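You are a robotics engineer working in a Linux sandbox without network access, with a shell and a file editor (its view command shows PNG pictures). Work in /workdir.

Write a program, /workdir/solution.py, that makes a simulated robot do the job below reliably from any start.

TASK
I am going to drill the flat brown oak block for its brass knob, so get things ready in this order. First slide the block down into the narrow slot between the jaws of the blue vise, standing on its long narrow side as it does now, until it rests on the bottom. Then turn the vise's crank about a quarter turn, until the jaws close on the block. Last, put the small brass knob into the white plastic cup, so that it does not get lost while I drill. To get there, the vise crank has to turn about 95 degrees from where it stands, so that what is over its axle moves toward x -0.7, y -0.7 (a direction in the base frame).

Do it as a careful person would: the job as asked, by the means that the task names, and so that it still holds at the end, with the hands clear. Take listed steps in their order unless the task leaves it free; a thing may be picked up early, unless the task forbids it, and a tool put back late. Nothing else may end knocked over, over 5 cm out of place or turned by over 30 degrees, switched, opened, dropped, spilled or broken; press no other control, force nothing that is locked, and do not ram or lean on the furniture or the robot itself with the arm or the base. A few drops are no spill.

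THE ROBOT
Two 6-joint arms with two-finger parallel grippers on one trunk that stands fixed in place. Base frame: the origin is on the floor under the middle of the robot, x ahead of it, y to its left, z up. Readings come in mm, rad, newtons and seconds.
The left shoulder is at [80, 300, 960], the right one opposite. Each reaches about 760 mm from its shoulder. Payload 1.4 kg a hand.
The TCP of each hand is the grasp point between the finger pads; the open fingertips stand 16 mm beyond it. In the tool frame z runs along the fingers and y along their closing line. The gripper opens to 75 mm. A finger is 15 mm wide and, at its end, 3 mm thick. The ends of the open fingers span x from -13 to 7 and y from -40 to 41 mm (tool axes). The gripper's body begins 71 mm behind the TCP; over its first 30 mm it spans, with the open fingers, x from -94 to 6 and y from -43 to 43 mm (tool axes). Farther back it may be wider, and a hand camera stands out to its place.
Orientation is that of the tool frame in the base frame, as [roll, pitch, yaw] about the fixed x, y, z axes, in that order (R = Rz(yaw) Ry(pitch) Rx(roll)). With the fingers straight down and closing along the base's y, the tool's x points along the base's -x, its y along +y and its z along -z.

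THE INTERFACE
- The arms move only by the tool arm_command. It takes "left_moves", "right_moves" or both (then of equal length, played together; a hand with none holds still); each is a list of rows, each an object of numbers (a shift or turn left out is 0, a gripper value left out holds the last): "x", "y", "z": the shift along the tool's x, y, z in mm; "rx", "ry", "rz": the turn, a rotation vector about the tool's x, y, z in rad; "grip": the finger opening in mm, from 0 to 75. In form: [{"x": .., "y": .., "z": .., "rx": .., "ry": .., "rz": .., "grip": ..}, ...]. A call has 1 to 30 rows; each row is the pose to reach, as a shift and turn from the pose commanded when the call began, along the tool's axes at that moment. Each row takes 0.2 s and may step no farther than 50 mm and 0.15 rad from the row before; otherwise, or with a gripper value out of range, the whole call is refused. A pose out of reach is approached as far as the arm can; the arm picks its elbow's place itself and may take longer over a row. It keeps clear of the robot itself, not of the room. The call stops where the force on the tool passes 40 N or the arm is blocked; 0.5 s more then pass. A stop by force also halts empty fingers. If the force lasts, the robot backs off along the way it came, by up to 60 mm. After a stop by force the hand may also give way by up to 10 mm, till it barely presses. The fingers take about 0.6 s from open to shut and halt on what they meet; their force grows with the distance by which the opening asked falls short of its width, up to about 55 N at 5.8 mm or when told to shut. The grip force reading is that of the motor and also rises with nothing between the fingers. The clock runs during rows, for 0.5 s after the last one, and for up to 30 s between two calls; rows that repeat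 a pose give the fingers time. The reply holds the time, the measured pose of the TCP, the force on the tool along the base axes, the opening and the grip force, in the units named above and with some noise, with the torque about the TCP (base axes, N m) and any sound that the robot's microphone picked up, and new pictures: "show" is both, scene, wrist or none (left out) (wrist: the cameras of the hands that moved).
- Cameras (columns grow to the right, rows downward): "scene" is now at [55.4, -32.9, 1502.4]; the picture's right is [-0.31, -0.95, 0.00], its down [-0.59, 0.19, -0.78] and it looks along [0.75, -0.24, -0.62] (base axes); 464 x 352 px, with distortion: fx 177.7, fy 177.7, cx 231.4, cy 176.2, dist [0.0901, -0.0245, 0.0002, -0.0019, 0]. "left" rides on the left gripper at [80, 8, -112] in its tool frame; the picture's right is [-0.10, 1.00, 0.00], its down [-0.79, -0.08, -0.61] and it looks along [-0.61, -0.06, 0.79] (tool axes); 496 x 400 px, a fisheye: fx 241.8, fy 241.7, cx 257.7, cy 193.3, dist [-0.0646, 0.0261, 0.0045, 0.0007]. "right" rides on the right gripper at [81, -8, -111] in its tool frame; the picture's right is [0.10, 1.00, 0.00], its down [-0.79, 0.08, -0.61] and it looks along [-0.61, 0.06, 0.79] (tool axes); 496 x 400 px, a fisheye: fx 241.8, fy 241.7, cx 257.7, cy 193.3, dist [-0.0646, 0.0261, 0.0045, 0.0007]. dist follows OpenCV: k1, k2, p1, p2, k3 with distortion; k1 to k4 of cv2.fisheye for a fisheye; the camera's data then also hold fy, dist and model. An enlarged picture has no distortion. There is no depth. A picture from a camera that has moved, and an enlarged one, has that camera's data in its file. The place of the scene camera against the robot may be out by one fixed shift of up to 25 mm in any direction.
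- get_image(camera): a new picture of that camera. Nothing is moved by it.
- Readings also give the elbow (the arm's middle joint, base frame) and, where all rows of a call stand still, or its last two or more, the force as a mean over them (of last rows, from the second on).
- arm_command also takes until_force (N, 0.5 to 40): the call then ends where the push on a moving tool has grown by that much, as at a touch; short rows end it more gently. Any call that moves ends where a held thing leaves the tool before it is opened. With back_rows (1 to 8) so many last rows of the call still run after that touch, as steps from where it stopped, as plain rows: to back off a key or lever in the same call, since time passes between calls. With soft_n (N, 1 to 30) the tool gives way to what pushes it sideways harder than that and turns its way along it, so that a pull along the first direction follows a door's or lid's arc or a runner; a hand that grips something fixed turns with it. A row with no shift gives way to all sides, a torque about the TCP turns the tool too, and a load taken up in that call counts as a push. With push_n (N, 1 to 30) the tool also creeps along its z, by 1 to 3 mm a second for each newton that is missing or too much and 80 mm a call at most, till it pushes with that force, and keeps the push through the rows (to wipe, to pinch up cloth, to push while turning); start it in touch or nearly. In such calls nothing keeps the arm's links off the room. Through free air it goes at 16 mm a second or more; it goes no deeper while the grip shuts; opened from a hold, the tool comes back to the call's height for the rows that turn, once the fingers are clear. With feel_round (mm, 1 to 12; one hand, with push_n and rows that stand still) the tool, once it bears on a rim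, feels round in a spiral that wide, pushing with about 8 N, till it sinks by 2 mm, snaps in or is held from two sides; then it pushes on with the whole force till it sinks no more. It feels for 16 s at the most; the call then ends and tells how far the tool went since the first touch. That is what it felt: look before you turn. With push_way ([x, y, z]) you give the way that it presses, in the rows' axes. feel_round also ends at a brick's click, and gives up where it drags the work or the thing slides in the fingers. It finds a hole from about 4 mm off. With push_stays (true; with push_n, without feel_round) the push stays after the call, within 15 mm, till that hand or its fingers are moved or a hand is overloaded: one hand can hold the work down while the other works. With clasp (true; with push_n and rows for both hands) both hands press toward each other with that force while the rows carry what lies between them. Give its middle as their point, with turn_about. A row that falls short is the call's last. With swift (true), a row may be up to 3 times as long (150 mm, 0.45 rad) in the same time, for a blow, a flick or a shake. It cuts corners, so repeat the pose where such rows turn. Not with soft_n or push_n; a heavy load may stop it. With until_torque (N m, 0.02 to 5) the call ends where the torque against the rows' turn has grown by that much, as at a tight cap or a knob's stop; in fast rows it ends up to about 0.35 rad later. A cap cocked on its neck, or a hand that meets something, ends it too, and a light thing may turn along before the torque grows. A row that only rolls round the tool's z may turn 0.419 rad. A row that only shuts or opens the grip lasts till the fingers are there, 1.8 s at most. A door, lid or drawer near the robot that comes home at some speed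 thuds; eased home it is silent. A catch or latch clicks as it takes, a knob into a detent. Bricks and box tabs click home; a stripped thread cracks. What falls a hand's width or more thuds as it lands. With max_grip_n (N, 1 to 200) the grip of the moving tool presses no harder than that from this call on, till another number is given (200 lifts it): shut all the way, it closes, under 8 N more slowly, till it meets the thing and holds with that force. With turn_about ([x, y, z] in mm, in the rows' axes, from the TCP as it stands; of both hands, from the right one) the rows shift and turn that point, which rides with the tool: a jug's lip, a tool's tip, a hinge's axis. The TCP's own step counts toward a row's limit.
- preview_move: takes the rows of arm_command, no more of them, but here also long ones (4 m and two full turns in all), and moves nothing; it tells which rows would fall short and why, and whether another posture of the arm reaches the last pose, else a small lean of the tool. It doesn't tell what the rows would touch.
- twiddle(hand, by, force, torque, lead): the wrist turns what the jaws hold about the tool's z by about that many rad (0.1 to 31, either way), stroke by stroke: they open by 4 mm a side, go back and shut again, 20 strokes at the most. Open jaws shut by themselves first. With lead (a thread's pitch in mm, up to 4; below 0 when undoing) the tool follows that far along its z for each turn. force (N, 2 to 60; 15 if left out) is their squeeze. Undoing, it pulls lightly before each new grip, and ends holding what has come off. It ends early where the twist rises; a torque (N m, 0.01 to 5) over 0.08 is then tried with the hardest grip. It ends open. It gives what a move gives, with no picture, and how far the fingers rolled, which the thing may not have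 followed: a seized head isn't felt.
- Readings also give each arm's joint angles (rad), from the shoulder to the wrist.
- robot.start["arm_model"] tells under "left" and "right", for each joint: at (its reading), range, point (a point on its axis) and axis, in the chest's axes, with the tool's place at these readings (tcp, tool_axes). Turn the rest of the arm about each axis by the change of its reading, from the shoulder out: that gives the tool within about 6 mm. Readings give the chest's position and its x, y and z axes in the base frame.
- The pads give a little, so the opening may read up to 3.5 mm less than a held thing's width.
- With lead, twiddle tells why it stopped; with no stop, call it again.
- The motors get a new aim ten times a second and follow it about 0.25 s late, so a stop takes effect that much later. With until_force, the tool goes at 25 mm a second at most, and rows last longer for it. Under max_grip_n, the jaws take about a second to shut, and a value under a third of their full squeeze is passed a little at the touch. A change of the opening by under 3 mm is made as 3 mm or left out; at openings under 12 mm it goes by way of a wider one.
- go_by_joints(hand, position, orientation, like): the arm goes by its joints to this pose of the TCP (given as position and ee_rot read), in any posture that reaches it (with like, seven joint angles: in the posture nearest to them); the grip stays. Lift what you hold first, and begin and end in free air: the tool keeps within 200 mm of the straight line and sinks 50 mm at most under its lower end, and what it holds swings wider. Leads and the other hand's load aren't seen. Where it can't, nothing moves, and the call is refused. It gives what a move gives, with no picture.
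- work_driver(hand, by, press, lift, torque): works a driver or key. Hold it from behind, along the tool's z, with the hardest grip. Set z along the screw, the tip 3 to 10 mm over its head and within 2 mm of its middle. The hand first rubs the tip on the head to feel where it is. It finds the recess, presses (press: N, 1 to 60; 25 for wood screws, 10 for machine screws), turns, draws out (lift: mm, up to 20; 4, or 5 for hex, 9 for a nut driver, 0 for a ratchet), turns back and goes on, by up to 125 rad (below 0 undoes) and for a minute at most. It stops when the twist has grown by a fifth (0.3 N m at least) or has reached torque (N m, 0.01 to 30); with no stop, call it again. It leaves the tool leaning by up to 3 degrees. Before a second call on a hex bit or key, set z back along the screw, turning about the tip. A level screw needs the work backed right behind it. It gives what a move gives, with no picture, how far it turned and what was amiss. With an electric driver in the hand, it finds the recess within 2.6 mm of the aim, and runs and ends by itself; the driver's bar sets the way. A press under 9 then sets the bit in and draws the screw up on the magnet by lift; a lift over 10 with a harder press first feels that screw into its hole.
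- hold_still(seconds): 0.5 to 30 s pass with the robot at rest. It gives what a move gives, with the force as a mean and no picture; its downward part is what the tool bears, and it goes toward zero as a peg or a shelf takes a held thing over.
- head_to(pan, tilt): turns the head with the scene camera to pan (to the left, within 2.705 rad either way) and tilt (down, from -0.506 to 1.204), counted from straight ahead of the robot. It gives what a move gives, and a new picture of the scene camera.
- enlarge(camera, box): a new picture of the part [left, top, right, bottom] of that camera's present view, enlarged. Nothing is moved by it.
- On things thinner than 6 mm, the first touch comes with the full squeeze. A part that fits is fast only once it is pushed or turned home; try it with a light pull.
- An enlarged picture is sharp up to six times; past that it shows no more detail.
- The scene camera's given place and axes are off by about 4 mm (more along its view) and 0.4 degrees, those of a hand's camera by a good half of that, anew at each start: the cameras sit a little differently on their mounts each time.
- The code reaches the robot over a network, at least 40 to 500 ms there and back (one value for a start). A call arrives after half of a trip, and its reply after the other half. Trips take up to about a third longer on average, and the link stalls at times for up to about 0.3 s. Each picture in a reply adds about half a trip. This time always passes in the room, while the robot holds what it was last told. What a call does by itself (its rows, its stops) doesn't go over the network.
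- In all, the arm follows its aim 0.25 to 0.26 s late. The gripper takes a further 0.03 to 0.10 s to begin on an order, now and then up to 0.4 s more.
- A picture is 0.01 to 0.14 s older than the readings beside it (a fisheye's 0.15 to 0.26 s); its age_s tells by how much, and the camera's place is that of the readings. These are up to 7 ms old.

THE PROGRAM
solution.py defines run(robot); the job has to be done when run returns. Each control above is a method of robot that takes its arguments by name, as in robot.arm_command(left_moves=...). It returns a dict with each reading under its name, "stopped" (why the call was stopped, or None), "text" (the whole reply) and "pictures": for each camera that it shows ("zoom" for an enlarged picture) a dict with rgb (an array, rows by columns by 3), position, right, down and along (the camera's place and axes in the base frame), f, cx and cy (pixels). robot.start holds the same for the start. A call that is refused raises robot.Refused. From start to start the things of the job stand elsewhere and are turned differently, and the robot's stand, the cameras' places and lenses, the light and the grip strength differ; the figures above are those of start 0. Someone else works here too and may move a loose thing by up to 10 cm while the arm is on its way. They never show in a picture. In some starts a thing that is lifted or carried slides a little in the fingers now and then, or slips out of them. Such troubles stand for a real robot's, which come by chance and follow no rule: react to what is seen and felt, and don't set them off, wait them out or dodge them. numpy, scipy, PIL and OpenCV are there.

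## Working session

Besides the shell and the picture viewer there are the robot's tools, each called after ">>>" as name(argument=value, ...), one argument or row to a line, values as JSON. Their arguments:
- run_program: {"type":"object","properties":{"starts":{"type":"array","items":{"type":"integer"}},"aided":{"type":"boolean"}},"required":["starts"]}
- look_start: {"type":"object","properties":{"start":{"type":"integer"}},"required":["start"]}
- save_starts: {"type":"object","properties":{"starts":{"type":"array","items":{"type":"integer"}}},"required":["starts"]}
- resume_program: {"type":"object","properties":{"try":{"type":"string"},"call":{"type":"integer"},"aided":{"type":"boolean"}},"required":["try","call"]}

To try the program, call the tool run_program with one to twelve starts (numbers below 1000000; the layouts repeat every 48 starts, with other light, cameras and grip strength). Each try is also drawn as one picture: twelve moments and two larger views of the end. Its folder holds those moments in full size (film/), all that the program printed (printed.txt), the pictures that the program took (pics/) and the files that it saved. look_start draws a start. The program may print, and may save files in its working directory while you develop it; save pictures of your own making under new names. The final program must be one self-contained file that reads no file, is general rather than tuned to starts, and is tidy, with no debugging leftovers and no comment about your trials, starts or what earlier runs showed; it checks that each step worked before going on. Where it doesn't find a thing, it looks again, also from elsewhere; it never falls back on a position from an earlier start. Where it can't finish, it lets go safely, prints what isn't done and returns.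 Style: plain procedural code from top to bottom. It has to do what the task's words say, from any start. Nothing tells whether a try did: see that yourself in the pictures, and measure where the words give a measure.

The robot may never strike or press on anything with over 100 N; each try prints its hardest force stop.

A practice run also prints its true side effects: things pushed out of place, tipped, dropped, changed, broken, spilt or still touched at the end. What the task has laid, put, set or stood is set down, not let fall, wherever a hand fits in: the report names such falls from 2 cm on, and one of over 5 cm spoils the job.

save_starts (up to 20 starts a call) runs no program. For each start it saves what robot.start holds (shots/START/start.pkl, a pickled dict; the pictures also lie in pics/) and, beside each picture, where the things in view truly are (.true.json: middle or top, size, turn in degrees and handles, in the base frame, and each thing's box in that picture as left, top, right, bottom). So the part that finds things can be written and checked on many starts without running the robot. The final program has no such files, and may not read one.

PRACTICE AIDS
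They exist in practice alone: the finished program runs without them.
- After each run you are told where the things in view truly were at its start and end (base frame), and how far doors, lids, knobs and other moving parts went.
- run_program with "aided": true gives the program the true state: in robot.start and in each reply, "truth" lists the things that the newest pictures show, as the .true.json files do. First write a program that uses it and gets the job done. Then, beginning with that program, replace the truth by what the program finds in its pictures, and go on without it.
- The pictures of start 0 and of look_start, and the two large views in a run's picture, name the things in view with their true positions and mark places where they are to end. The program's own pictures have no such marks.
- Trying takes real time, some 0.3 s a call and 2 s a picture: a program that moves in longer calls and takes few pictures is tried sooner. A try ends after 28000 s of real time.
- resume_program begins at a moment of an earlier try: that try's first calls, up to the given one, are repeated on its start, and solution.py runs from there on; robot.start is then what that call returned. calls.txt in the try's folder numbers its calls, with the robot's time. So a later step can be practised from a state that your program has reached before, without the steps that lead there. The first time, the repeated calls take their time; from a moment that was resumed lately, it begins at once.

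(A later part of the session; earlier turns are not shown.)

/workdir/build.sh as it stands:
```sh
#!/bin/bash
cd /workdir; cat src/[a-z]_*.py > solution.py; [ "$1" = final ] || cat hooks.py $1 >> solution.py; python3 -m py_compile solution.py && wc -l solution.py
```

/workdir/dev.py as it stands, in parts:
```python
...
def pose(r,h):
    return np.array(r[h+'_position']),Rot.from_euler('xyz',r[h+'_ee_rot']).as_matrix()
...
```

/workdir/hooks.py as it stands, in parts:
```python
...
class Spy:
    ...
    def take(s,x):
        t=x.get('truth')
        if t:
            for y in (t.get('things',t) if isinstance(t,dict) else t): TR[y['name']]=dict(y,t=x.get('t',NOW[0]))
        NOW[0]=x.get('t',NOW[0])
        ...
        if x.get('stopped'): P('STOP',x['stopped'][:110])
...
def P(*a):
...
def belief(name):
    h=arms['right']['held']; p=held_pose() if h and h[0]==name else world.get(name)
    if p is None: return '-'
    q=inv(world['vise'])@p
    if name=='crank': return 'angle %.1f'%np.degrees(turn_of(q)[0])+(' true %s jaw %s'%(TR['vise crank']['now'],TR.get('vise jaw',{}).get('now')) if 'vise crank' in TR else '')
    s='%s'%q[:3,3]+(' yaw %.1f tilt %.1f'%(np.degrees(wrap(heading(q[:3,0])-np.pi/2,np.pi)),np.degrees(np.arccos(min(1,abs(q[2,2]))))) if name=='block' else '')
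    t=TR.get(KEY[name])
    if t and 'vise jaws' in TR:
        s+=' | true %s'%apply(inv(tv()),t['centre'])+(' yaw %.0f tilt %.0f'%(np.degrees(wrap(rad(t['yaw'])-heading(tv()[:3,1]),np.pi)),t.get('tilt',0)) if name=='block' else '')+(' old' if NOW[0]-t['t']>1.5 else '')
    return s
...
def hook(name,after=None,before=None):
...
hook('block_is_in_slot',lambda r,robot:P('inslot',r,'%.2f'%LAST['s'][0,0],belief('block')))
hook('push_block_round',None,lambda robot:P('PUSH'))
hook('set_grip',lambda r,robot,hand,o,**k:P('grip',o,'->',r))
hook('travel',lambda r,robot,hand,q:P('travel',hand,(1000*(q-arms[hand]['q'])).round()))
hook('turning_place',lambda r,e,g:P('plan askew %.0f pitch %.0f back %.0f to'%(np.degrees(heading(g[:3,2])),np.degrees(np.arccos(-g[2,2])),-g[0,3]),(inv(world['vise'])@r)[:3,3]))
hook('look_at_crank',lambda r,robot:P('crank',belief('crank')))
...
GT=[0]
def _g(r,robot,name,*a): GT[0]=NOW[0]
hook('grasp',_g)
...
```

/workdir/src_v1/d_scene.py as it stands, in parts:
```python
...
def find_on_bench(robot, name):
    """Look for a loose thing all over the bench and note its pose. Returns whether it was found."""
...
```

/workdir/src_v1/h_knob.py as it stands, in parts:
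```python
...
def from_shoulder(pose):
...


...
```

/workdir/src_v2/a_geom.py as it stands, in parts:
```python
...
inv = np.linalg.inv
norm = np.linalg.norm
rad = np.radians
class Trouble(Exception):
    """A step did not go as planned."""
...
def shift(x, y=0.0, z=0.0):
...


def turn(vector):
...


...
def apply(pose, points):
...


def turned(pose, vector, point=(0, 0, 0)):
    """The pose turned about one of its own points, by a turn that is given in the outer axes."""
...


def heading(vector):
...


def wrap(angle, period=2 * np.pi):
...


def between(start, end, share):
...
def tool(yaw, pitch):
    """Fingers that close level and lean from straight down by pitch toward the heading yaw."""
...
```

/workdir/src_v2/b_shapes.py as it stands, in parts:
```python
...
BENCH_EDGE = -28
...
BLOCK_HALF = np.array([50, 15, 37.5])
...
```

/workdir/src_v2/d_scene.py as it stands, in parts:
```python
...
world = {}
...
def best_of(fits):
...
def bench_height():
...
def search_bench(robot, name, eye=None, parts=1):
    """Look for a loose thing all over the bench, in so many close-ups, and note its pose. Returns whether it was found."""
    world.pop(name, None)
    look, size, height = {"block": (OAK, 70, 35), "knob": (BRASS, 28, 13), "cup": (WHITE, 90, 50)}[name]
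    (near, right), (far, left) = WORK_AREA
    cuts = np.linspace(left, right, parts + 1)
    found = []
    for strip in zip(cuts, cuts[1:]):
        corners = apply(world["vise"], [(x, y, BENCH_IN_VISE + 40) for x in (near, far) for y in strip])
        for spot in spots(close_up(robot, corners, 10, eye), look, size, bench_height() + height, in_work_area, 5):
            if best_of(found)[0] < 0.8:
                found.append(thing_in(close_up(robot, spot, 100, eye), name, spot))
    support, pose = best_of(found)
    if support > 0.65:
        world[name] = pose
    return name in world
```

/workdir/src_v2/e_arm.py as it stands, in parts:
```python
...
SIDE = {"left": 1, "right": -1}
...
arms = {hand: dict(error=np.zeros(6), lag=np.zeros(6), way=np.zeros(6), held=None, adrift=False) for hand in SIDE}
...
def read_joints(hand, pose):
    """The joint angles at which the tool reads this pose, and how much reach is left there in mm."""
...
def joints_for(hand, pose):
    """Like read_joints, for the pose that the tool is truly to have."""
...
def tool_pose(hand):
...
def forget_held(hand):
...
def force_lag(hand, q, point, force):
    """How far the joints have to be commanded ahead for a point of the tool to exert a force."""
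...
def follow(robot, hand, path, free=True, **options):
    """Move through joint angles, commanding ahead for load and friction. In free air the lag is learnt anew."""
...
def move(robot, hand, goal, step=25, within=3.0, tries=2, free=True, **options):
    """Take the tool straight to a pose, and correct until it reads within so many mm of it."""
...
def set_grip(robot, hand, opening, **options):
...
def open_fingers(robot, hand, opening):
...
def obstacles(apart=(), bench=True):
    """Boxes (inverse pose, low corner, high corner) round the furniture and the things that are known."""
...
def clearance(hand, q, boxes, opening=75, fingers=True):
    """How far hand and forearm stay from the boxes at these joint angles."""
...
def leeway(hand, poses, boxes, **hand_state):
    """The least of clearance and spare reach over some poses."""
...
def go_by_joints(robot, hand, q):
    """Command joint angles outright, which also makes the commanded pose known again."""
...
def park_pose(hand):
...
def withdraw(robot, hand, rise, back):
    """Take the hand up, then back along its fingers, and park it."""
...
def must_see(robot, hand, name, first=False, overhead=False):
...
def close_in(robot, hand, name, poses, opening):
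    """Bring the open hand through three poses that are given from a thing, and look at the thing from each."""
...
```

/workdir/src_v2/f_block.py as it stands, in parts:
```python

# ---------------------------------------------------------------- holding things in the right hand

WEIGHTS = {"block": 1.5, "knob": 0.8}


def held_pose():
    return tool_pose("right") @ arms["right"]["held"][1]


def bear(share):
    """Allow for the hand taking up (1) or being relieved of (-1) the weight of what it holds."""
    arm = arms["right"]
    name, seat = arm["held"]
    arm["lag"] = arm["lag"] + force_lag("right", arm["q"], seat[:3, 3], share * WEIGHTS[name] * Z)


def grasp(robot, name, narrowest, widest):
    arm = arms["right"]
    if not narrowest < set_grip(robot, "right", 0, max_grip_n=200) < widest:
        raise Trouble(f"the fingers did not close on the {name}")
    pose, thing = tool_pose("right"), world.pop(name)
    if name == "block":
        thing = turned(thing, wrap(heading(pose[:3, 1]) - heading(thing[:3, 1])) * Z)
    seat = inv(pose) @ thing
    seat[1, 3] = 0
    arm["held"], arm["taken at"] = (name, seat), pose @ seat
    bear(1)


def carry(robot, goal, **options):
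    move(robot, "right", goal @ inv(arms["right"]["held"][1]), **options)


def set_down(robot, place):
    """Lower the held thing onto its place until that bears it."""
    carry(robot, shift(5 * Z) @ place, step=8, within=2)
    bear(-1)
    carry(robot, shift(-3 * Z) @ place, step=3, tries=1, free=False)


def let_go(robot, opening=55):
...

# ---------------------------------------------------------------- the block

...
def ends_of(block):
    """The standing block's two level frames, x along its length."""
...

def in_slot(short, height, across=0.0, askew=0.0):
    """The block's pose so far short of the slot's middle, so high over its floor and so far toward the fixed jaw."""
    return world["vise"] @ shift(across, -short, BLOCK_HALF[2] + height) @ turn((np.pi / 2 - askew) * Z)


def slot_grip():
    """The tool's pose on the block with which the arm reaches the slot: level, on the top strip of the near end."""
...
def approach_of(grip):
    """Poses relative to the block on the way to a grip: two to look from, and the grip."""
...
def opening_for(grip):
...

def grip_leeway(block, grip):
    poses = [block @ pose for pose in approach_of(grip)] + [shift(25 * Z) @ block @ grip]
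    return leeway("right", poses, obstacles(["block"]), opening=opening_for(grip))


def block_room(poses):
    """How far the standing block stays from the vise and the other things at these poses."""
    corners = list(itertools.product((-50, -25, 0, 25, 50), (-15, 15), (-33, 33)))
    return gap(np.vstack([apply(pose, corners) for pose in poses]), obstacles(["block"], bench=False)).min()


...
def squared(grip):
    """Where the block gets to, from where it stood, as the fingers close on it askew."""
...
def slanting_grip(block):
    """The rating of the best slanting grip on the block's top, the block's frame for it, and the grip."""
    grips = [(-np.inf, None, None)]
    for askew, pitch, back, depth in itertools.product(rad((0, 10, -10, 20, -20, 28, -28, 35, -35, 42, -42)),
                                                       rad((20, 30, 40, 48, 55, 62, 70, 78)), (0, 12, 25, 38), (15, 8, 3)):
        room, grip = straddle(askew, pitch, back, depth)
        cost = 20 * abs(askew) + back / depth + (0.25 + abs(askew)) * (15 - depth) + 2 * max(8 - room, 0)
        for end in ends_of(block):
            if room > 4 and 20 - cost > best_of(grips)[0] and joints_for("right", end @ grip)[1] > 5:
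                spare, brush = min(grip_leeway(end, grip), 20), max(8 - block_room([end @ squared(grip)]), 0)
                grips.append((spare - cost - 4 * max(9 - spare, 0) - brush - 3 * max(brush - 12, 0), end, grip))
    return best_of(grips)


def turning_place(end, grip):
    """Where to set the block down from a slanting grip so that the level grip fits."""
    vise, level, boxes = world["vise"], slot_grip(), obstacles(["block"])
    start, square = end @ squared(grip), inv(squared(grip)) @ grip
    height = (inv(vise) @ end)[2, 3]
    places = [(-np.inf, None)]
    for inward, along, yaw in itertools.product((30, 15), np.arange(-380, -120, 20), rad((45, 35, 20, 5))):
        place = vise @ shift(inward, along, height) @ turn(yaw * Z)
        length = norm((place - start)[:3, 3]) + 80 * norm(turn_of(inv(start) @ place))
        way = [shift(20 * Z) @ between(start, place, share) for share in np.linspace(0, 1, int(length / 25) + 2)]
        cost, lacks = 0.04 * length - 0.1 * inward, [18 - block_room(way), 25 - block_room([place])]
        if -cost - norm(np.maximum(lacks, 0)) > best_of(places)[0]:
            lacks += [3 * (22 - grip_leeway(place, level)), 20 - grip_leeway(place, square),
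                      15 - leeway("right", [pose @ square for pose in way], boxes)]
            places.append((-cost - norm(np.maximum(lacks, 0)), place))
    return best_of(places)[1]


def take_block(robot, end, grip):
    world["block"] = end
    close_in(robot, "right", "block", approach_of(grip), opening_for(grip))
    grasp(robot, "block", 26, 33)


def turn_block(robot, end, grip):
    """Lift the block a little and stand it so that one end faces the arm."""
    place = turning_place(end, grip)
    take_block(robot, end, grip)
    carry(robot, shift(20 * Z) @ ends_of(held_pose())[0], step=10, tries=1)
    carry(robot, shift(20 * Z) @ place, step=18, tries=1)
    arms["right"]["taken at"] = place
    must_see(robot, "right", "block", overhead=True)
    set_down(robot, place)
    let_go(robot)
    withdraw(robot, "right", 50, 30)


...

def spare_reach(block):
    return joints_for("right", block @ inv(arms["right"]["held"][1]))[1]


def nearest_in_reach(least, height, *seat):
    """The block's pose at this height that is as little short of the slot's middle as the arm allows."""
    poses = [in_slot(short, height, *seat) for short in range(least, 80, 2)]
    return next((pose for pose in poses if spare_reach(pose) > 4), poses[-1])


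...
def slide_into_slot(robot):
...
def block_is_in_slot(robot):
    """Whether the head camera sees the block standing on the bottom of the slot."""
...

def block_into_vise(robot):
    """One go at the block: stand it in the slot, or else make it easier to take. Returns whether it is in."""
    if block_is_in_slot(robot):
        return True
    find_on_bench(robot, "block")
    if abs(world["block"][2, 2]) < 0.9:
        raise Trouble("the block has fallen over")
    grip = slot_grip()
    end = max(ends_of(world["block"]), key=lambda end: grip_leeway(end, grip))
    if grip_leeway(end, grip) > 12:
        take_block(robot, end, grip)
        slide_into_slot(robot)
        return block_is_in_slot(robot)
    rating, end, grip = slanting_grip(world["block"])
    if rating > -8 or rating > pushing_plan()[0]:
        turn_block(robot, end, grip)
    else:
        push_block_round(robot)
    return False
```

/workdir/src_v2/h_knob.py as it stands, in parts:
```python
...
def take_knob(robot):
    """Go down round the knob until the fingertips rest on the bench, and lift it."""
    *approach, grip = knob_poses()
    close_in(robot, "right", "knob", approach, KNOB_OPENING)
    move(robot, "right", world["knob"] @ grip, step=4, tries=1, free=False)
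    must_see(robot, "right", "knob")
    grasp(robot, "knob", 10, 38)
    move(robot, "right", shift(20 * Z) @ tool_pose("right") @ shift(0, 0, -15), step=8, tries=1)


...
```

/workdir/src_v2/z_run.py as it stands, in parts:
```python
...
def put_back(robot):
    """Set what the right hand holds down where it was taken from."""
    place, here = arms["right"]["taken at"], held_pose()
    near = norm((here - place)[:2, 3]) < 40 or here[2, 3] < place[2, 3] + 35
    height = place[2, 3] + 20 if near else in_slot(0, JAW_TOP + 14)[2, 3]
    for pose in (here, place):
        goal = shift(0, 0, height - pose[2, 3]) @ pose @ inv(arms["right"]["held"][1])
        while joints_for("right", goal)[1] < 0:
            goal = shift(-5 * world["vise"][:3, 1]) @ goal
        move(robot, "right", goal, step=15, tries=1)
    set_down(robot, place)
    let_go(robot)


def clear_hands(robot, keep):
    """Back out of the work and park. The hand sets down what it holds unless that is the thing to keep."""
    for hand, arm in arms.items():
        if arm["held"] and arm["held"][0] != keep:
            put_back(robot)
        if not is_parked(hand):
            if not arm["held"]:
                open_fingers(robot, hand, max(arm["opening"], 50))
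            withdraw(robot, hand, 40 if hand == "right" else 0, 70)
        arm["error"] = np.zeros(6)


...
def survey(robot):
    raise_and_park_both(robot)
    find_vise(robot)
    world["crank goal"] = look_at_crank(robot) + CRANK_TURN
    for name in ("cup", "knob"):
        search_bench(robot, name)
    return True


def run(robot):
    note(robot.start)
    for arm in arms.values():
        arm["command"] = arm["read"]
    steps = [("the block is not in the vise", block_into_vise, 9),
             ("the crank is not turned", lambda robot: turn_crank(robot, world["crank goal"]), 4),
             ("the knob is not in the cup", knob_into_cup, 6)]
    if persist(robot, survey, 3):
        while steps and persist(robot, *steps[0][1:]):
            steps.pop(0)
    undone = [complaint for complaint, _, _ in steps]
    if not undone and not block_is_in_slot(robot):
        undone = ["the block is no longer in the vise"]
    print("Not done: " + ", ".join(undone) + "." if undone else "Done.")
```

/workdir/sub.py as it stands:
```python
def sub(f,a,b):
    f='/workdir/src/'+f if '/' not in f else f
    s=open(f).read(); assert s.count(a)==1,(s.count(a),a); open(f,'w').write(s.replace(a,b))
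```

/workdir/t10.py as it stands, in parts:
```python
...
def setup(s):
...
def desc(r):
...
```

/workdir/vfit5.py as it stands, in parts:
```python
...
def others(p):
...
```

```bash
cd /workdir; cat > ed1.py <<'EOF'
from sub import sub
sub('f_block.py','''        thing = turned(thing, wrap(heading(pose[:3, 1]) - heading(thing[:3, 1])) * Z)
''','''        axis = np.cross(thing[:3, 1], pose[:3, 1])
        thing = turned(thing, axis / np.sinc(np.arcsin(norm(axis)) / np.pi))
''')
sub('f_block.py','''def turn_block(robot, end, grip):
    """Lift the block a little and stand it so that one end faces the arm."""
    place = turning_place(end, grip)
    take_block(robot, end, grip)
    carry(robot, shift(20 * Z) @ ends_of(held_pose())[0], step=10, tries=1)
    carry(robot, shift(20 * Z) @ place, step=18, tries=1)
''','''def stood_up(block):
    """The block standing on its long narrow side on the bench, where it is now."""
    return shift(0, 0, bench_height() + BLOCK_HALF[2] - block[2, 3]) @ ends_of(block)[0]


def righting(block):
    """Poses that lift the block straight up and then bring it upright, 20 mm over the bench."""
    upright = shift(20 * Z) @ stood_up(block)
    lifted = shift((upright - block)[:3, 3]) @ block
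    return [lifted, between(lifted, upright, 0.5), upright]


def corner_grip(block):
    """Like slanting_grip, for a block that lies flat with a corner over the bench's edge."""
    grips, boxes = [(-np.inf, None, None)], obstacles(["block"])
    for back, depth, pitch in itertools.product((30, 38, 46), (20, 12, 4), rad((30, 40, 50, 60))):
        grip = shift(-back, 0, BLOCK_HALF[2] - depth) @ tool(0, pitch)
        cost = 0.15 * (back - depth) + 5 * abs(pitch - rad(45))
        for end in (block @ turn(np.pi * axis) for axis in (0 * X, X, Y, Z)):
            if (inv(world["vise"]) @ end @ grip)[0, 3] < BENCH_EDGE and 10 - cost > best_of(grips)[0]:
                room = min(grip_leeway(end, grip), leeway("right", [pose @ grip for pose in righting(end)], boxes, opening=30))
                grips.append((min(room, 10) - cost, end, grip))
    return best_of(grips)


def turn_block(robot, end, grip):
    """Lift the block a little and stand it so that one end faces the arm."""
    place = turning_place(stood_up(end), grip)
    take_block(robot, end, grip)
    lifted, _, upright = righting(held_pose())
    if lies_flat(lifted):
        carry(robot, lifted, step=10, tries=1)
    carry(robot, upright, step=10, tries=1)
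    carry(robot, shift(20 * Z) @ place, step=18, tries=1)
''')
sub('f_block.py','''def in_slot(short''','''def lies_flat(block):
    return abs(block[2, 1]) > 0.7


def in_slot(short''')
sub('f_block.py','''    if abs(world["block"][2, 2]) < 0.9:
        raise Trouble("the block has fallen over")
''','''    if lies_flat(world["block"]):
        rating, end, grip = corner_grip(world["block"])
        if rating < -5:
            raise Trouble("the block has fallen over")
        turn_block(robot, end, grip)
        return False
''')
EOF
python3 ed1.py; ./build.sh; cat lib.py | head -20; cat > t20.py <<'EOF'
from t10 import *
from multiprocessing import Pool
def lying(V,n,a,yaw): return V@shift(n,a,-63)@turn(rad(90+yaw)*Z)@turn(np.pi/2*X)
def f(a):
    s,n,al,yaw=a
    V=setup(s); world.pop('cup',None); world.pop('knob',None); b=lying(V,n,al,yaw); r=corner_grip(b)
    if r[1] is None: return '   .   '
    t=inv(V)@r[1]@r[2]
    return '%3.0f/%s%2.0f'%(r[0],'L' if np.cross(t[:3,2],t[:3,0])[2]>0 else 'R',np.degrees(np.arccos(-r[2][2,2])))
if __name__=='__main__':
    V=setup(22); print((inv(V)@shift(60,-300,960))[:3,3]); print(desc(corner_grip(lying(V,-5.7,-223,-76))))
    for s in (22,3):
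      V=setup(s); print((inv(V)@shift(60,-300,960))[:3,3])
      for n in (-20,-14,-8,-2,4):
        print('n %3d'%n,' '.join(Pool(4).map(f,[(s,n,-200,y) for y in range(-90,90,12)])))
EOF
time python3 t20.py
```

```text
1553 solution.py
import glob,json,time,sys
exec(''.join(open(f).read() for f in sorted(glob.glob('/workdir/src/[a-z]_*.py'))))
def load(f):
    c=json.load(open(f.replace('.png','.json')))
    c['rgb']=cv2.imread(f)[:,:,::-1].copy(); return view_of(c)
def draw(v,shapes,poses,cam=None,sc=1,im=None,col=None):
    if im is None: im=cv2.resize(np.asarray(v['rgb'])[:,:,::-1],None,fx=sc,fy=sc,interpolation=cv2.INTER_CUBIC)
    m=outline(v,shapes,inv(v['pose'] if cam is None else cam)@np.array(poses),4/sc**.5)
    if len(m['body']):
      o,g=edge_offsets(v,m,2)
      for u,k in zip(m['pixel'],g&(abs(o)<1.8)): cv2.circle(im,(int(round(((u[0]+.5)*sc-.5)*4)),int(round(((u[1]+.5)*sc-.5)*4))),4,col or ((0,255,0) if k else (0,0,255)),-1,cv2.LINE_AA,2)
    return im
def tile(ims,cols):
    H=max(i.shape[0] for i in ims); W=max(i.shape[1] for i in ims)
    M=np.zeros((H*((len(ims)+cols-1)//cols),W*min(cols,len(ims)),3),np.uint8)
    for k,i in enumerate(ims): M[k//cols*H:k//cols*H+i.shape[0],k%cols*W:k%cols*W+i.shape[1]]=i
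    return M
def tvise(T):
    v=np.array(T['vise jaws']['top'],float)
    for c in [(731.3,-66.4),(731.3,4.3),(695.9,-31.1),(766.6,39.6),(564,270)]:
[-259.5 -639.8    2. ]
rating -60 leeway -57 askew 0 pitch 30 back 30 lat 0 h 18
[-259.5 -639.8    2. ]
n -20 -81/L60 -65/L30 -34/L30 -15/R60   7/R60   7/R50   7/R40   2/R30 -27/R30 -61/R30 -98/R30 -75/L30 -63/L30 -60/L40 -54/L60
n -14 -80/L60 -62/L30 -31/L30 -13/R60   5/R60   6/R50   6/R40   1/R30 -27/R30 -61/R30 -97/R30 -74/L30 -61/L30 -60/L40 -54/L60
n  -8 -79/L60 -59/L30 -29/L30 -11/R60   4/R60   4/R50   3/R40  -4/R30 -29/R30 -64/R30 -106/L30 -73/L30 -60/L30 -60/L50 -53/L60
n  -2 -78/L60 -62/L30 -31/L30 -11/R60   2/R60   3/R50  -2/R40 -10/R30 -30/R30 -175/L30 -106/L30 -72/L30 -59/L30 -58/L50 -53/L60
n   4 -79/L60 -58/L30 -34/L30 -12/R60   0/R60  -2/R50  -8/R40 -16/R30 -206/L40 -176/L30 -104/L30 -72/L30 -58/L30 -56/L50 -53/L60
[-259.5 -639.8    2. ]
n -20 -81/L60 -65/L30 -34/L30 -15/R60   7/R60   7/R50   7/R40   2/R30 -27/R30 -61/R30 -98/R30 -75/L30 -63/L30 -60/L40 -54/L60
n -14 -80/L60 -62/L30 -31/L30 -13/R60   5/R60   6/R50   6/R40   1/R30 -27/R30 -61/R30 -97/R30 -74/L30 -61/L30 -60/L40 -54/L60
n  -8 -79/L60 -59/L30 -29/L30 -11/R60   4/R60   4/R50   3/R40  -4/R30 -29/R30 -64/R30 -106/L30 -73/L30 -60/L30 -60/L50 -53/L60
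n  -2 -78/L60 -62/L30 -31/L30 -11/R60   2/R60   3/R50  -2/R40 -10/R30 -30/R30 -175/L30 -106/L30 -72/L30 -59/L30 -58/L50 -53/L60
n   4 -79/L60 -58/L30 -34/L30 -12/R60   0/R60  -2/R50  -8/R40 -16/R30 -206/L40 -176/L30 -104/L30 -72/L30 -58/L30 -56/L50 -53/L60
real	0m6.773s
user	0m11.276s
sys	0m0.411s
```

```bash
cd /workdir; cat > t21.py <<'EOF'
from t20 import *
np.set_printoptions(suppress=True,precision=0,linewidth=200)
V=setup(22); world.pop('cup'); world.pop('knob'); b=lying(V,-5.7,-223,-76); boxes=obstacles(['block'])
for i,end in enumerate(b@turn(np.pi*a) for a in (0*X,X,Y,Z)):
  for p in (20,40,60,75,90):
    g=shift(-44,0,31)@tool(0,rad(p)); t=inv(V)@end@g
    if t[0,3]>-25: continue
    print(i,p,t[:2,3],'head %.0f'%np.degrees(np.pi/2-heading(t[:3,2])),'L' if np.cross(t[:3,2],t[:3,0])[2]>0 else 'R',*['|%s %.0f %.0f'%(np.degrees(q)[2:],r,clearance('right',q,boxes,58)) for q,r in (joints_for('right',end@x) for x in approach_of(g)[::2])])
EOF
python3 t21.py
```

```text
0 20 [ -41. -264.] head 6 L |[ 150. -105.   29.   90.] -46 -46 |[140. -95.  46.  90.] -21 -46
0 40 [ -41. -264.] head 26 L |[ 164. -122.   58.   90.] -92 -35 |[ 149. -104.   74.   90.] -45 -35
0 60 [ -41. -264.] head 46 L |[ 169. -134.   99.   90.] -123 2 |[ 153. -108.  106.   90.] -54 -17
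0 75 [ -41. -264.] head 61 L |[ 167. -129.  130.   90.] -109 22 |[ 150. -105.  131.   90.] -47 -4
0 90 [ -41. -264.] head 76 L |[ 158. -114.  167.   90.] -71 69 |[144. -99. 153.  90.] -32 -5
1 20 [ -56. -204.] head 146 R |[ 14. 161. 133.  90.] -238 55 |[ 14. 161. 138.  90.] -193 16
1 40 [ -56. -204.] head 126 R |[ 14. 161. 148.  90.] -193 63 |[ 14. 160. 153.  90.] -192 30
1 60 [ -56. -204.] head 106 R |[ 14. 160. 164.  90.] -192 67 |[ 14. 160. 170.  90.] -191 18
1 75 [ -56. -204.] head 91 R |[ 14. 160. 177.  90.] -191 66 |[ 94. -64. 176. -90.] -6 11
1 90 [ -56. -204.] head 76 R |[103. -70. 173. -90.] 2 103 |[108. -73. 162. -90.] 32 12
```

```bash
cd /workdir; cat > t22.py <<'EOF'
from t20 import lying
from t10 import *
from multiprocessing import Pool
def gl(hand,block,grip):
    poses = [block @ pose for pose in approach_of(grip)] + [shift(25 * Z) @ block @ grip]
    return leeway(hand, poses, obstacles(["block"]), opening=opening_for(grip))
def cg(block):
    grips, boxes = [(-np.inf, None, None,None)], obstacles(["block"])
    for hand,back, depth, pitch in itertools.product(SIDE,(30, 38, 46), (20, 12, 4), rad((30, 45, 60,75,90))):
        grip = shift(-back, 0, BLOCK_HALF[2] - depth) @ tool(0, pitch)
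        cost = 0.1 * (back - depth)
        for end in (block @ turn(np.pi * axis) for axis in (0 * X, X, Y, Z)):
            if (inv(world["vise"]) @ end @ grip)[0, 3] < BENCH_EDGE and 10 - cost > best_of(grips)[0]:
                room = min(gl(hand,end, grip), leeway(hand, [pose @ grip for pose in righting(end)], boxes, opening=30))
                grips.append((min(room, 10) - cost, end, grip,hand))
    return best_of(grips)
def f(a):
    s,n,al,yaw=a
    V=setup(s); world.pop('cup',None); world.pop('knob',None); b=lying(V,n,al,yaw); r=cg(b)
    if r[1] is None or r[0]<-9: return '   .   '
    t=inv(V)@r[1]@r[2]
    return '%2.0f/%s%s%2.0f'%(r[0],r[3][0],'L' if np.cross(t[:3,2],t[:3,0])[2]>0 else 'R',np.degrees(np.arccos(-r[2][2,2])))
if __name__=='__main__':
    seen=set()
    for s in range(36):
      V=setup(s); k=tuple((inv(V)@shift(60,300,960))[:2,3].round())
      if k in seen: continue
      seen.add(k); print(s,k); print('     ',' '.join('%7d'%y for y in range(-90,90,12)))
      for n,al in ((-14,-200),(-6,-200),(2,-200),(-10,-130),(-10,-300)):
        print('%3d %d'%(n,al),' '.join(Pool(4).map(f,[(s,n,al,y) for y in range(-90,90,12)])))
EOF
time python3 t22.py
```

```text
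0 (np.float64(-734.0), np.float64(-216.0))
          -90     -78     -66     -54     -42     -30     -18      -6       6      18      30      42      54      66      78
-14 -200  7/lL60  8/lR90  8/lR75  8/lR90  8/lR90  7/rR45  7/rR30  3/rR30    .       .       .    -5/lL90  8/lL90  8/lL75  8/lL90
 -6 -200  4/lL90  7/lR90  7/lR75  7/lR90  7/rR75  7/rR45  4/rR30 -3/rR30    .       .       .       .     7/lL90  7/lL75  7/lL90
  2 -200 -4/lR90  2/lR90  6/lR90  6/lR90  6/rR60  2/rR45 -3/rR45    .       .       .       .       .     6/lL90  6/lL90  2/lL90
-10 -130  7/lL60  7/lR90  7/lR90  8/lR90  8/lR90  7/rR45  7/rR60  3/rR45    .       .       .       .       .     6/lL75  7/lL75
-10 -300  7/lR60  7/lR75  7/lR75  8/lR90 -4/rR45    .       .       .       .       .       .     8/lL90  8/lL90  7/lL75  7/lL60
1 (np.float64(-684.0), np.float64(-266.0))
          -90     -78     -66     -54     -42     -30     -18      -6       6      18      30      42      54      66      78
-14 -200  7/lL60  8/lR75  8/lR60  8/lR60  8/lR75  7/rR60  7/rR45  5/rR30 -2/rR30    .       .    -2/lL75  8/lL90  8/lL60  8/lL75
 -6 -200  4/lL90  7/lR75  7/lR75  7/lR75  7/lR90  7/rR75  5/rR45 -1/rR45 -8/rR30    .       .    -5/lL90  7/lL90  7/lL75  7/lL75
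  2 -200 -4/lL90  2/lR90  6/rR90  6/lR60  6/lR75  4/rR60 -2/rR60 -9/rR45    .       .       .    -5/lL90  6/lL75  5/lL75  1/lL90
-10 -130  7/lL60  7/lR90  7/lR90  8/lR90  8/lR90  7/rR60  7/rR60  5/rR60 -1/rR45    .       .       .       .     6/lL75  7/lL60
-10 -300  7/lL60  7/lR60  7/lR75  8/lR90  8/lR90  1/rR45 -6/rR30    .       .       .     6/lL90  8/lL90  8/lL90  7/lL75  7/lL60
3 (np.float64(-684.0), np.float64(-216.0))
          -90     -78     -66     -54     -42     -30     -18      -6       6      18      30      42      54      66      78
-14 -200  7/lL60  8/lR75  8/lR60  8/lR90  8/lR75  6/rR60  5/rR45  4/rR30    .       .       .     8/lL75  8/lL90  8/lL60  8/lL75
 -6 -200  4/lL90  7/lR75  7/lR75  7/lR90  7/lR90  5/rR60  2/rR45 -3/rR30    .       .       .     6/lL75  7/lL90  7/lL75  7/lL75
  2 -200 -4/lL90  2/lR90  6/rR90  6/lR75  6/lR75  1/rR45 -4/rR45    .       .       .       .     2/lL75  6/lL75  5/lL75  1/lL90
-10 -130  7/lL60  7/lR90  7/rR90  8/lR90  8/lR90  7/rR60  7/rR60  3/rR45 -4/rR30    .       .       .       .     6/lL60  7/lL60
-10 -300  7/lL60  7/lR60  7/lR75  8/lR90  8/lR90    .       .       .       .       .     6/lL90  8/lL90  8/lL90  7/lL75  7/lL60
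4 (np.float64(-504.0), np.float64(30.0))
          -90     -78     -66     -54     -42     -30     -18      -6       6      18      30      42      54      66      78
-14 -200  7/lL75  8/rR90  8/rR60  8/rR60  8/rR75  7/rR45  0/rR45    .    -3/rR75    .    -8/lL30  7/lL30  8/lL45  8/lL45  8/rL90
 -6 -200  4/rR90  7/rR90  7/rR75  7/rR75  7/rR75  7/rR45 -1/rR45    .    -4/rR75    .    -7/lL30  7/lL30  7/lL45  7/lL60  7/rL90
  2 -200 -4/lL90  2/rR90  6/rR90  6/rR60  6/rR60  2/rR45 -4/rR45    .    -8/rR75    .    -6/lL30  4/lL30  5/lL45  4/lL60  2/rL90
-10 -130  7/lL75  7/rR90  7/rR90  8/rR90  7/rR60  7/rR60  7/rR60  1/rR75 -1/rR75    .       .    -7/lL30  6/lL30  3/lL45  7/lL60
-10 -300  7/lL75  7/rR60  7/rR75  7/rR45  7/rR45  3/rR30    .    -7/lL75    .       .     7/lL45  7/lL45  7/lL75  7/lL75  7/lL75
10 (np.float64(-684.0), np.float64(-316.0))
          -90     -78     -66     -54     -42     -30     -18      -6       6      18      30      42      54      66      78
-14 -200  7/lL60  8/lR90  8/lR60  8/lR60  8/lR75  8/rR75  7/rR45  7/rR45 -2/rR45    .       .    -5/lL90  8/lL90  8/lL60  8/lL75
 -6 -200  4/lR90  7/lR90  7/lR75  7/lR90  7/lR90  7/rR75  6/rR60  1/rR60 -5/rR45    .       .    -5/lL90  7/lL90  7/lL75  7/lL75
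  2 -200 -4/lR90  2/lR90  6/rR90  6/lR60  6/lR75  6/rR75  0/rR75 -7/rR60    .       .       .    -7/lL90  6/lL90  6/lL90  2/lL90
-10 -130  7/lL60  7/lR90  7/lR90  8/lR90  8/lR90  7/rR60  7/rR60  5/rR60  1/rR60 -4/rR60    .       .       .     6/lL75  7/lL60
-10 -300  7/lL60  7/lR60  7/lR75  8/lR90  8/lR90  6/rR60  5/rR45  1/rR30    .       .    -3/lL90  8/lL90  8/lL90  7/lL75  7/lL60
real	0m34.382s
user	1m3.153s
sys	0m0.858s
```

```bash
cd /workdir; cp src_v2/f_block.py src/f_block.py; cat > ed2.py <<'EOF'
from sub import sub
s=open('/workdir/src/f_block.py').read()
a=s.index('# ---------------------------------------------------------------- holding things'); b=s.index('# ---------------------------------------------------------------- the block')
s=s[:a]+'''# ---------------------------------------------------------------- holding things

WEIGHTS = {"block": 1.5, "knob": 0.8}


def holder():
    """The hand that holds a thing, if one does."""
    return next((hand for hand, arm in arms.items() if arm["held"]), None)


def held_pose():
    return tool_pose(holder()) @ arms[holder()]["held"][1]


def tool_for(pose):
    """The tool's pose at which the held thing has this pose."""
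    return pose @ inv(arms[holder()]["held"][1])


def spare_reach(pose):
    return joints_for(holder(), tool_for(pose))[1]


def bear(share):
    """Allow for the hand taking up (1) or being relieved of (-1) the weight of what it holds."""
    arm = arms[holder()]
    name, seat = arm["held"]
    arm["lag"] = arm["lag"] + force_lag(holder(), arm["q"], seat[:3, 3], share * WEIGHTS[name] * Z)


def grasp(robot, hand, name, narrowest, widest):
    if not narrowest < set_grip(robot, hand, 0, max_grip_n=200) < widest:
        raise Trouble(f"the fingers did not close on the {name}")
    pose, thing = tool_pose(hand), world.pop(name)
    if name == "block":
        skew = np.cross(thing[:3, 1], pose[:3, 1])
        thing = turned(thing, skew / np.sinc(np.arcsin(norm(skew)) / np.pi))
    seat = inv(pose) @ thing
    seat[1, 3] = 0
    arms[hand].update(held=(name, seat), resting_place=pose @ seat)
    bear(1)


def carry(robot, goal, **options):
    move(robot, holder(), tool_for(goal), **options)


def set_down(robot, place):
    """Lower the held thing onto its place until that bears it."""
    carry(robot, shift(5 * Z) @ place, step=8, within=2)
    bear(-1)
    carry(robot, shift(-3 * Z) @ place, step=3, tries=1, free=False)


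def let_go(robot, opening=55):
    open_fingers(robot, holder(), opening)
    forget_held(holder())


'''+s[b:]
open('/workdir/src/f_block.py','w').write(s)
F='f_block.py'
sub(F,'''def spare_reach(block):
    return joints_for("right", block @ inv(arms["right"]["held"][1]))[1]


''','')
sub(F,'''def grip_leeway(block, grip):''','''def grip_leeway(block, grip, hand="right"):''')
sub(F,'''    return leeway("right", poses, obstacles(["block"]), opening=opening_for(grip))''','''    return leeway(hand, poses, obstacles(["block"]), opening=opening_for(grip))''')
sub(F,'''    """How far the standing block stays''','''    """How far the block stays''')
sub(F,'''def in_slot(short''','''def lies_flat(block):
    return abs(block[2, 1]) > 0.7


def stood_up(block):
    """The block standing on the bench on its long narrow side, where it is now."""
    return shift(0, 0, bench_height() + BLOCK_HALF[2] - block[2, 3]) @ ends_of(block)[0]


def righting(block):
    """Poses that lift the block straight up and then bring it upright, a little over the bench."""
    upright = shift(20 * Z) @ stood_up(block)
    lifted = shift((upright - block)[:3, 3]) @ block
    return [lifted, between(lifted, upright, 0.5), upright]


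def in_slot(short''')
sub(F,'''def turning_place(end, grip):
    """Where to set the block down from a slanting grip so that the level grip fits."""
    vise, level, boxes = world["vise"], slot_grip(), obstacles(["block"])
    start, square = end @ squared(grip), inv(squared(grip)) @ grip
    height = (inv(vise) @ end)[2, 3]
    places = [(-np.inf, None)]
    for inward, along, yaw in itertools.product((30, 15), np.arange(-380, -120, 20), rad((45, 35, 20, 5))):
        place = vise @ shift(inward, along, height) @ turn(yaw * Z)
''','''def corner_grip(block):
    """For a block that lies flat: the rating of the best grip on a corner that juts over the bench's edge,
    the hand and the block's frame for it, and the grip."""
    grips, boxes = [(-np.inf, None, None, None)], obstacles(["block"])
    for back, depth, pitch in itertools.product((30, 38, 46), (20, 12, 4), rad((75, 60, 90, 45, 30))):
        grip, cost = shift(-back, 0, BLOCK_HALF[2] - depth) @ tool(0, pitch), 0.1 * (back - depth)
        for hand, end in itertools.product(SIDE, (block @ turn(np.pi * axis) for axis in (0 * X, X, Y, Z))):
            if (inv(world["vise"]) @ end @ grip)[0, 3] < BENCH_EDGE and 10 - cost > best_of(grips)[0]:
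                room = leeway(hand, [pose @ grip for pose in righting(end)], boxes, opening=30)
                grips.append((min(room, grip_leeway(end, grip, hand), 10) - cost, hand, end, grip))
    return best_of(grips)


def turning_place(hand, end, grip):
    """Where to set the block down from another grip so that the level grip fits."""
    vise, level, boxes = world["vise"], slot_grip(), obstacles(["block"])
    start, square = stood_up(end) @ squared(grip), inv(squared(grip)) @ grip
    places = [(-np.inf, None)]
    for inward, along, yaw in itertools.product((30, 15), np.arange(-380, -120, 20), rad((45, 35, 20, 5))):
        place = stood_up(vise @ shift(inward, along) @ turn(yaw * Z))
''')
sub(F,'''20 - grip_leeway(place, square),
                      15 - leeway("right", [pose''','''20 - grip_leeway(place, square, hand),
                      15 - leeway(hand, [pose''')
s=open('/workdir/src/f_block.py').read()
a=s.index('def take_block'); b=s.index('def nearest_in_reach')
s=s[:a]+'''def take_block(robot, hand, end, grip):
    world["block"] = end
    close_in(robot, hand, "block", approach_of(grip), opening_for(grip))
    grasp(robot, hand, "block", 26, 33)


def turn_block(robot, hand, end, grip):
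    """Lift the block a little and stand it so that one end faces the right arm."""
    place = turning_place(hand, end, grip)
    take_block(robot, hand, end, grip)
    lifted, _, upright = righting(held_pose())
    if lies_flat(lifted):
        carry(robot, lifted, step=10, tries=1)
    carry(robot, upright, step=10, tries=1)
    carry(robot, shift(20 * Z) @ place, step=18, tries=1)
    arms[hand]["resting_place"] = place
    must_see(robot, hand, "block", overhead=True)
    set_down(robot, place)
    let_go(robot)
    withdraw(robot, hand, 50, 30)


def way_down_to(pose):
    return [shift(50 * Z) @ pose @ shift(0, 0, -45), shift(15 * Z) @ pose @ shift(0, 0, -20), pose]


def swinging_push(block):
    """The rating of a push that swings one end of the standing block away from the arm, and the closed hand's poses."""
    plans = []
    for end, pitch, swing in itertools.product(ends_of(block), rad((45, 52, 60)), rad((30, 20))):
        radial = wrap(from_shoulder(end) - heading(end[:3, 0]))
        side = np.sign(radial)
        swung = [turned(end, side * angle * Z, (-50, 0, 0)) for angle in np.linspace(0, swing, 4)]
        hand = shift(0, 0, -10) @ tool(from_shoulder(end), pitch) @ shift(5, 0, -16)
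        poses = way_down_to(shift(apply(end, (38, -side * 32, 0))) @ hand)
        poses += [shift(apply(pose, (38, -side * 15, 0))) @ hand for pose in swung]
        room = min(leeway("right", poses, obstacles(["block"]), opening=0), 3 * block_room(swung) - 15)
        plans.append((min(room, 15) - 10 * (abs(radial) - swing), poses))
    return best_of(plans)


def pushed(block, point, travel):
    """Where the lying block gets to when a finger takes one of its points along."""
    for _ in range(4):
        lever = block[:3, :3] @ point
        block = shift(travel / 4) @ turned(block, np.cross(lever, travel / 4) / (lever @ lever + 45 ** 2), point)
    return block


def edging_push(block):
    """Like swinging_push, to bring a corner of the lying block over the bench's edge."""
    plans, to_vise = [(-np.inf, None)], inv(world["vise"])
    for face, aside, length in itertools.product((X, -X, Z, -Z), (-0.6, 0, 0.6), (15, 30, 45, 60)):
        point, outward = (face + aside * np.cross(Y, face)) * BLOCK_HALF, block[:3, :3] @ face
        after, straight = pushed(block, point, -length * outward), shift(-length * outward) @ block
        if (to_vise @ straight)[0, 3] < BENCH_EDGE + 10 or (to_vise @ after)[0, 3] > (to_vise @ block)[0, 3] + 3:
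            continue
        gain = max(corner_grip(after)[0], -20) - 0.3 * abs((to_vise @ after)[0, 3] + 8) - 0.05 * length
        for askew, pitch in itertools.product(rad((0, 20, -20, 40, -40)), rad((35, 48, 60))):
            hand = shift(apply(block, point) + 13 * Z) @ tool(from_shoulder(block) + askew, pitch) @ shift(0, 0, 4)
            poses = way_down_to(shift(30 * outward) @ hand)
            poses += [shift((12 - share * length) * outward) @ hand for share in (0, 0.5, 1)]
            room = min(leeway("right", poses[:3], obstacles(bench=False), opening=0), block_room([after]),
                       leeway("right", poses, obstacles(["block"]), opening=0) + 5)
            plans.append((gain + 3 * min(room - 8, 0) - 3 * abs(askew), poses))
    return best_of(plans)


def push_block(robot, poses):
    """Bring the closed hand down beside the block through the first three poses, and push through the others."""
    poses = [inv(world["block"]) @ pose for pose in poses]
    close_in(robot, "right", "block", poses[:3], 0)
    path = [world["block"] @ pose for pose in poses[2:]]
    follow(robot, "right", [joints_for("right", between(a, b, share))[0] for a, b in zip(path, path[1:])
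                            for share in (0.25, 0.5, 0.75, 1)], free=False)
    move(robot, "right", path[1], step=10, tries=1)
    withdraw(robot, "right", 70, 20)


'''+s[b:]
a=s.index('def block_into_vise')
s=s[:a]+'''def make_block_ready(robot):
    """Bring the block a step nearer to standing where the level grip fits: by another grip, or else by a push."""
    block = world["block"]
    if lies_flat(block):
        rating, *grip = corner_grip(block)
        push = edging_push(block) if rating < 0 else None
    else:
        rating, *grip = slanting_grip(block)
        push = swinging_push(block) if rating < -8 else None
    if push and push[0] > max(rating, -50):
        push_block(robot, push[1])
    elif rating > -25:
        turn_block(robot, *grip)
    else:
        raise Trouble("the block can't be reached where it is")


def block_into_vise(robot):
    """One go at the block: stand it in the slot, or else make it easier to take. Returns whether it is in."""
    if block_is_in_slot(robot):
        return True
    for name in ("cup", "knob"):
        look_again(robot, name)
    find_on_bench(robot, "block")
    if abs(world["block"][2, 0]) > 0.7:
        raise Trouble("the block stands on its end")
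    grip = slot_grip()
    end = max(ends_of(world["block"]), key=lambda end: grip_leeway(end, grip))
    if lies_flat(world["block"]) or grip_leeway(end, grip) < 12:
        make_block_ready(robot)
        return False
    take_block(robot, "right", end, grip)
    slide_into_slot(robot)
    return block_is_in_slot(robot)
'''
open('/workdir/src/f_block.py','w').write(s)
sub(F,'''    """The rating of the best slanting grip on the block's top, the block's frame for it, and the grip."""
    grips = [(-np.inf, None, None)]''','''    """The rating of the best slanting grip on the block's top, the hand and the block's frame for it, and the grip."""
    grips = [(-np.inf, None, None, None)]''')
sub(F,'''3 * max(brush - 12, 0), end, grip))''','''3 * max(brush - 12, 0), "right", end, grip))''')
sub('h_knob.py','grasp(robot, "knob", 10, 38)','grasp(robot, "right", "knob", 10, 38)')
sub('z_run.py','''    """Set what the right hand holds down where it was taken from."""
    place, here = arms["right"]["taken at"], held_pose()''','''    """Set the held thing down where it was taken from."""
    place, here = arms[holder()]["resting_place"], held_pose()''')
sub('z_run.py','''        goal = shift(0, 0, height - pose[2, 3]) @ pose @ inv(arms["right"]["held"][1])
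        while joints_for("right", goal)[1] < 0:
            goal = shift(-5 * world["vise"][:3, 1]) @ goal
        move(robot, "right", goal, step=15, tries=1)''','''        goals = [shift((height - pose[2, 3]) * Z - back * world["vise"][:3, 1]) @ pose for back in range(0, 100, 5)]
        carry(robot, next((goal for goal in goals if spare_reach(goal) > 0), goals[0]), step=15, tries=1)''')
sub('z_run.py','''            withdraw(robot, hand, 40 if hand == "right" else 0, 70)''','''            withdraw(robot, hand, 40 if hand == "right" and abs(arm["read"][2, 1]) < 0.7 else 0, 70)''')
sub('z_run.py','''    for name in ("cup", "knob"):
        search_bench(robot, name)
''','')
sub('z_run.py','block_into_vise, 9)','block_into_vise, 12)')
sub('d_scene.py','''        world[name] = pose
    return name in world
''','''        world[name] = pose
    return name in world


def look_again(robot, name):
    """Note where a loose thing is now; if it does not show, keep where it was last seen."""
    last = world.get(name)
    if not search_bench(robot, name) and last is not None:
        world[name] = last
''')
sub('/workdir/hooks.py','''h=arms['right']['held']; p=''','''h=holder() and arms[holder()]['held']; p=''')
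sub('/workdir/hooks.py','''hook('push_block_round',None,lambda robot:P('PUSH'))''','''hook('push_block',None,lambda robot,p:P('PUSH',(inv(world['vise'])@p[3])[:3,3],(inv(world['vise'])@p[-1])[:3,3]))''')
sub('/workdir/hooks.py','''lambda r,e,g:P('plan askew''','''lambda r,h,e,g:P(h,'plan askew''')
sub('/workdir/hooks.py','''def _g(r,robot,name,*a)''','''def _g(r,robot,*a)''')
EOF
python3 ed2.py; ./build.sh; grep -n "taken at" src/*.py; cat > t23.py <<'EOF'
from t10 import *
from multiprocessing import Pool
def lying(V,n,a,yaw): return V@shift(n,a,-63)@turn(rad(90+yaw)*Z)@turn(np.pi/2*X)
def f(k):
    r=np.random.default_rng(k); s=int(r.integers(36)); V=setup(s)
    while True:
        a=(r.uniform(-20,60),r.uniform(-320,-120),r.uniform(-90,90)); b=lying(V,*a)
        if block_room([b])>5: break
    out='%2d (%3.0f,%4.0f,%3.0f)'%(s,*a); t=time.time()
    for i in range(4):
        world['block']=b
        rating,hand,end,grip=corner_grip(b)
        if rating>0:
            p=turning_place(hand,end,grip); q=inv(V)@p
            out+=' grip %s %.0f p%.0f -> (%.0f,%.0f,%.0f) lee %.0f lev %.0f'%(hand[0],rating,np.degrees(np.arccos(-grip[2,2])),q[0,3],q[1,3],np.degrees(heading(q[:3,0])),grip_leeway(p,grip,hand),grip_leeway(p,slot_grip())); break
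        pr,poses=edging_push(b)
        if pr<-50: out+=' STUCK %.0f %.0f'%(rating,pr); break
        tr=(poses[-1]-poses[3])[:3,3]; pt=apply(inv(b),apply(poses[3],(0,0,-4))-13*Z+12*tr/norm(tr))
        b=pushed(b,pt,tr); q=inv(V)@b
        out+=' push%.0f (%.0f,%.0f,%.0f)'%(pr,q[0,3],q[1,3],np.degrees(wrap(heading(q[:3,0])-np.pi/2,np.pi)))
    return out+' t%.0f'%(time.time()-t)
if __name__=='__main__': print('\n'.join(Pool(4).map(f,range(int(sys.argv[1])))))
EOF
time python3 t23.py 40
```

```text
1602 solution.py
30 (  2,-312,-87) push6 (-7,-290,-74) grip l 7 p75 -> (15,-280,20) lee 15 lev 51 t12
17 ( 56,-291, 81) push1 (-3,-282,81) grip l 5 p90 -> (30,-280,20) lee 26 lev 51 t6
30 (  4,-157,-73) grip l 2 p90 -> (30,-160,20) lee 42 lev 61 t1
29 ( -1,-160, 15) push-12 (-13,-159,9) push-1 (-12,-145,4) grip r 1 p45 -> (30,-160,45) lee 33 lev 35 t16
26 ( 21,-125,-75) push-24 (2,-96,-55) grip r 6 p90 -> (30,-140,35) lee 54 lev 44 t9
24 ( 45,-217,-39) push-15 (-2,-180,-39) grip r 7 p75 -> (30,-180,45) lee 44 lev 26 t6
16 (  7,-246,-23) push5 (-6,-240,-23) grip r 6 p45 -> (30,-240,45) lee 59 lev 35 t7
34 (  4,-264,-44) grip l 6 p90 -> (30,-260,35) lee 42 lev 42 t1
25 ( 59,-256, 52) push-22 (22,-303,52) push4 (-13,-276,52) grip l 8 p90 -> (30,-320,5) lee 26 lev 22 t12
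15 (  3,-199, 50) grip l 6 p75 -> (30,-200,20) lee 61 lev 43 t1
27 ( -3,-154,-63) grip r 7 p90 -> (30,-160,20) lee 41 lev 43 t1
 4 ( 20,-200,-85) push-1 (2,-160,-57) grip r 6 p75 -> (30,-160,35) lee 64 lev 42 t8
22 (  8,-274, 31) grip l 0 p90 -> (15,-300,35) lee 43 lev 38 t1
32 ( 48,-158,-43) push-25 (4,-117,-43) grip l 6 p90 -> (30,-140,45) lee 42 lev 35 t5
 5 (  9,-179, 65) grip l 0 p90 -> (30,-180,20) lee 65 lev 43 t1
33 ( 26,-291, 39) push5 (-7,-268,53) grip l 7 p90 -> (30,-300,20) lee 64 lev 44 t7
19 ( 14,-301,-27) push5 (-12,-287,-27) grip r 7 p45 -> (30,-280,45) lee 59 lev 24 t9
26 ( -7,-208,-24) grip r 4 p45 -> (15,-220,45) lee 20 lev 27 t1
32 ( 37,-264,-75) push-1 (3,-284,-62) grip l 5 p75 -> (30,-340,20) lee 41 lev 45 t7
21 (  5,-176, 51) push4 (-14,-200,51) grip l 8 p75 -> (30,-180,20) lee 48 lev 41 t6
32 ( 59,-181, -9) push-35 (-0,-172,-9) push6 (-11,-166,-15) grip r 7 p60 -> (30,-160,45) lee 57 lev 35 t12
10 ( 28,-178,-74) push-3 (3,-142,-46) grip l 6 p75 -> (30,-140,35) lee 34 lev 49 t8
27 ( -4,-302, 28) grip l 1 p90 -> (30,-280,20) lee 60 lev 45 t1
 1 ( 32,-149,-54) push1 (-4,-124,-25) grip r 7 p75 -> (30,-140,45) lee 44 lev 35 t9
13 ( 12,-205,  1) push2 (-10,-198,-12) grip r 4 p30 -> (30,-180,45) lee 24 lev 35 t8
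18 ( 43,-296,-49) push3 (-5,-317,-68) grip l 7 p75 -> (30,-360,20) lee 39 lev 46 t7
31 ( -1,-306, 38) grip l 7 p90 -> (30,-280,20) lee 65 lev 44 t1
 0 (  5,-296,-32) push-2 (-3,-286,-38) grip r 0 p45 -> (30,-280,45) lee 55 lev 35 t6
23 (  6,-156, 57) push3 (-10,-182,57) grip l 7 p90 -> (30,-160,20) lee 46 lev 42 t6
33 (-10,-316,-19) push-3 (-9,-302,-15) push-5 (-9,-288,-11) push-3 (-6,-274,-11) push-3 (-7,-260,-7) t24
 3 ( 14,-302, 17) push-17 (-7,-268,30) grip l 6 p90 -> (30,-180,20) lee 65 lev 43 t7
19 (-15,-185, -5) grip r 7 p60 -> (30,-180,45) lee 62 lev 30 t1
31 ( 26,-245,-32) push4 (-12,-221,-32) grip r 7 p60 -> (30,-220,45) lee 62 lev 35 t9
31 ( 25,-138,-44) push4 (-5,-124,-24) grip r 7 p75 -> (30,-140,45) lee 39 lev 35 t10
 2 ( 50,-271, 27) push-14 (14,-234,46) push6 (-10,-221,55) grip l 8 p90 -> (30,-220,20) lee 32 lev 63 t11
 3 ( 17,-133, 80) push5 (-10,-136,89) grip l 7 p75 -> (30,-140,20) lee 48 lev 42 t6
13 ( 12,-141,-17) push5 (-7,-127,-30) grip r 7 p75 -> (30,-160,45) lee 39 lev 35 t7
 5 ( 33,-306, 37) push3 (-3,-333,37) grip l 7 p90 -> (30,-340,20) lee 44 lev 41 t8
 8 ( -0,-176, 24) push-21 (-12,-177,18) push-5 (-11,-229,-1) grip r 0 p30 -> (15,-220,45) lee 11 lev 43 t8
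35 ( 23,-293,-35) push5 (-8,-318,-48) grip l 7 p90 -> (30,-320,35) lee 29 lev 41 t9
real	1m12.288s
user	2m7.639s
sys	0m0.193s
```

```bash
cd /workdir; cat > e31.py <<'EOF'
def raise_and_park_both(robot):
    for h in arms: go_by_joints(robot,h,read_joints(h,park_pose(h))[0])
EOF
./build.sh e31.py
```

```text
1604 solution.py
```

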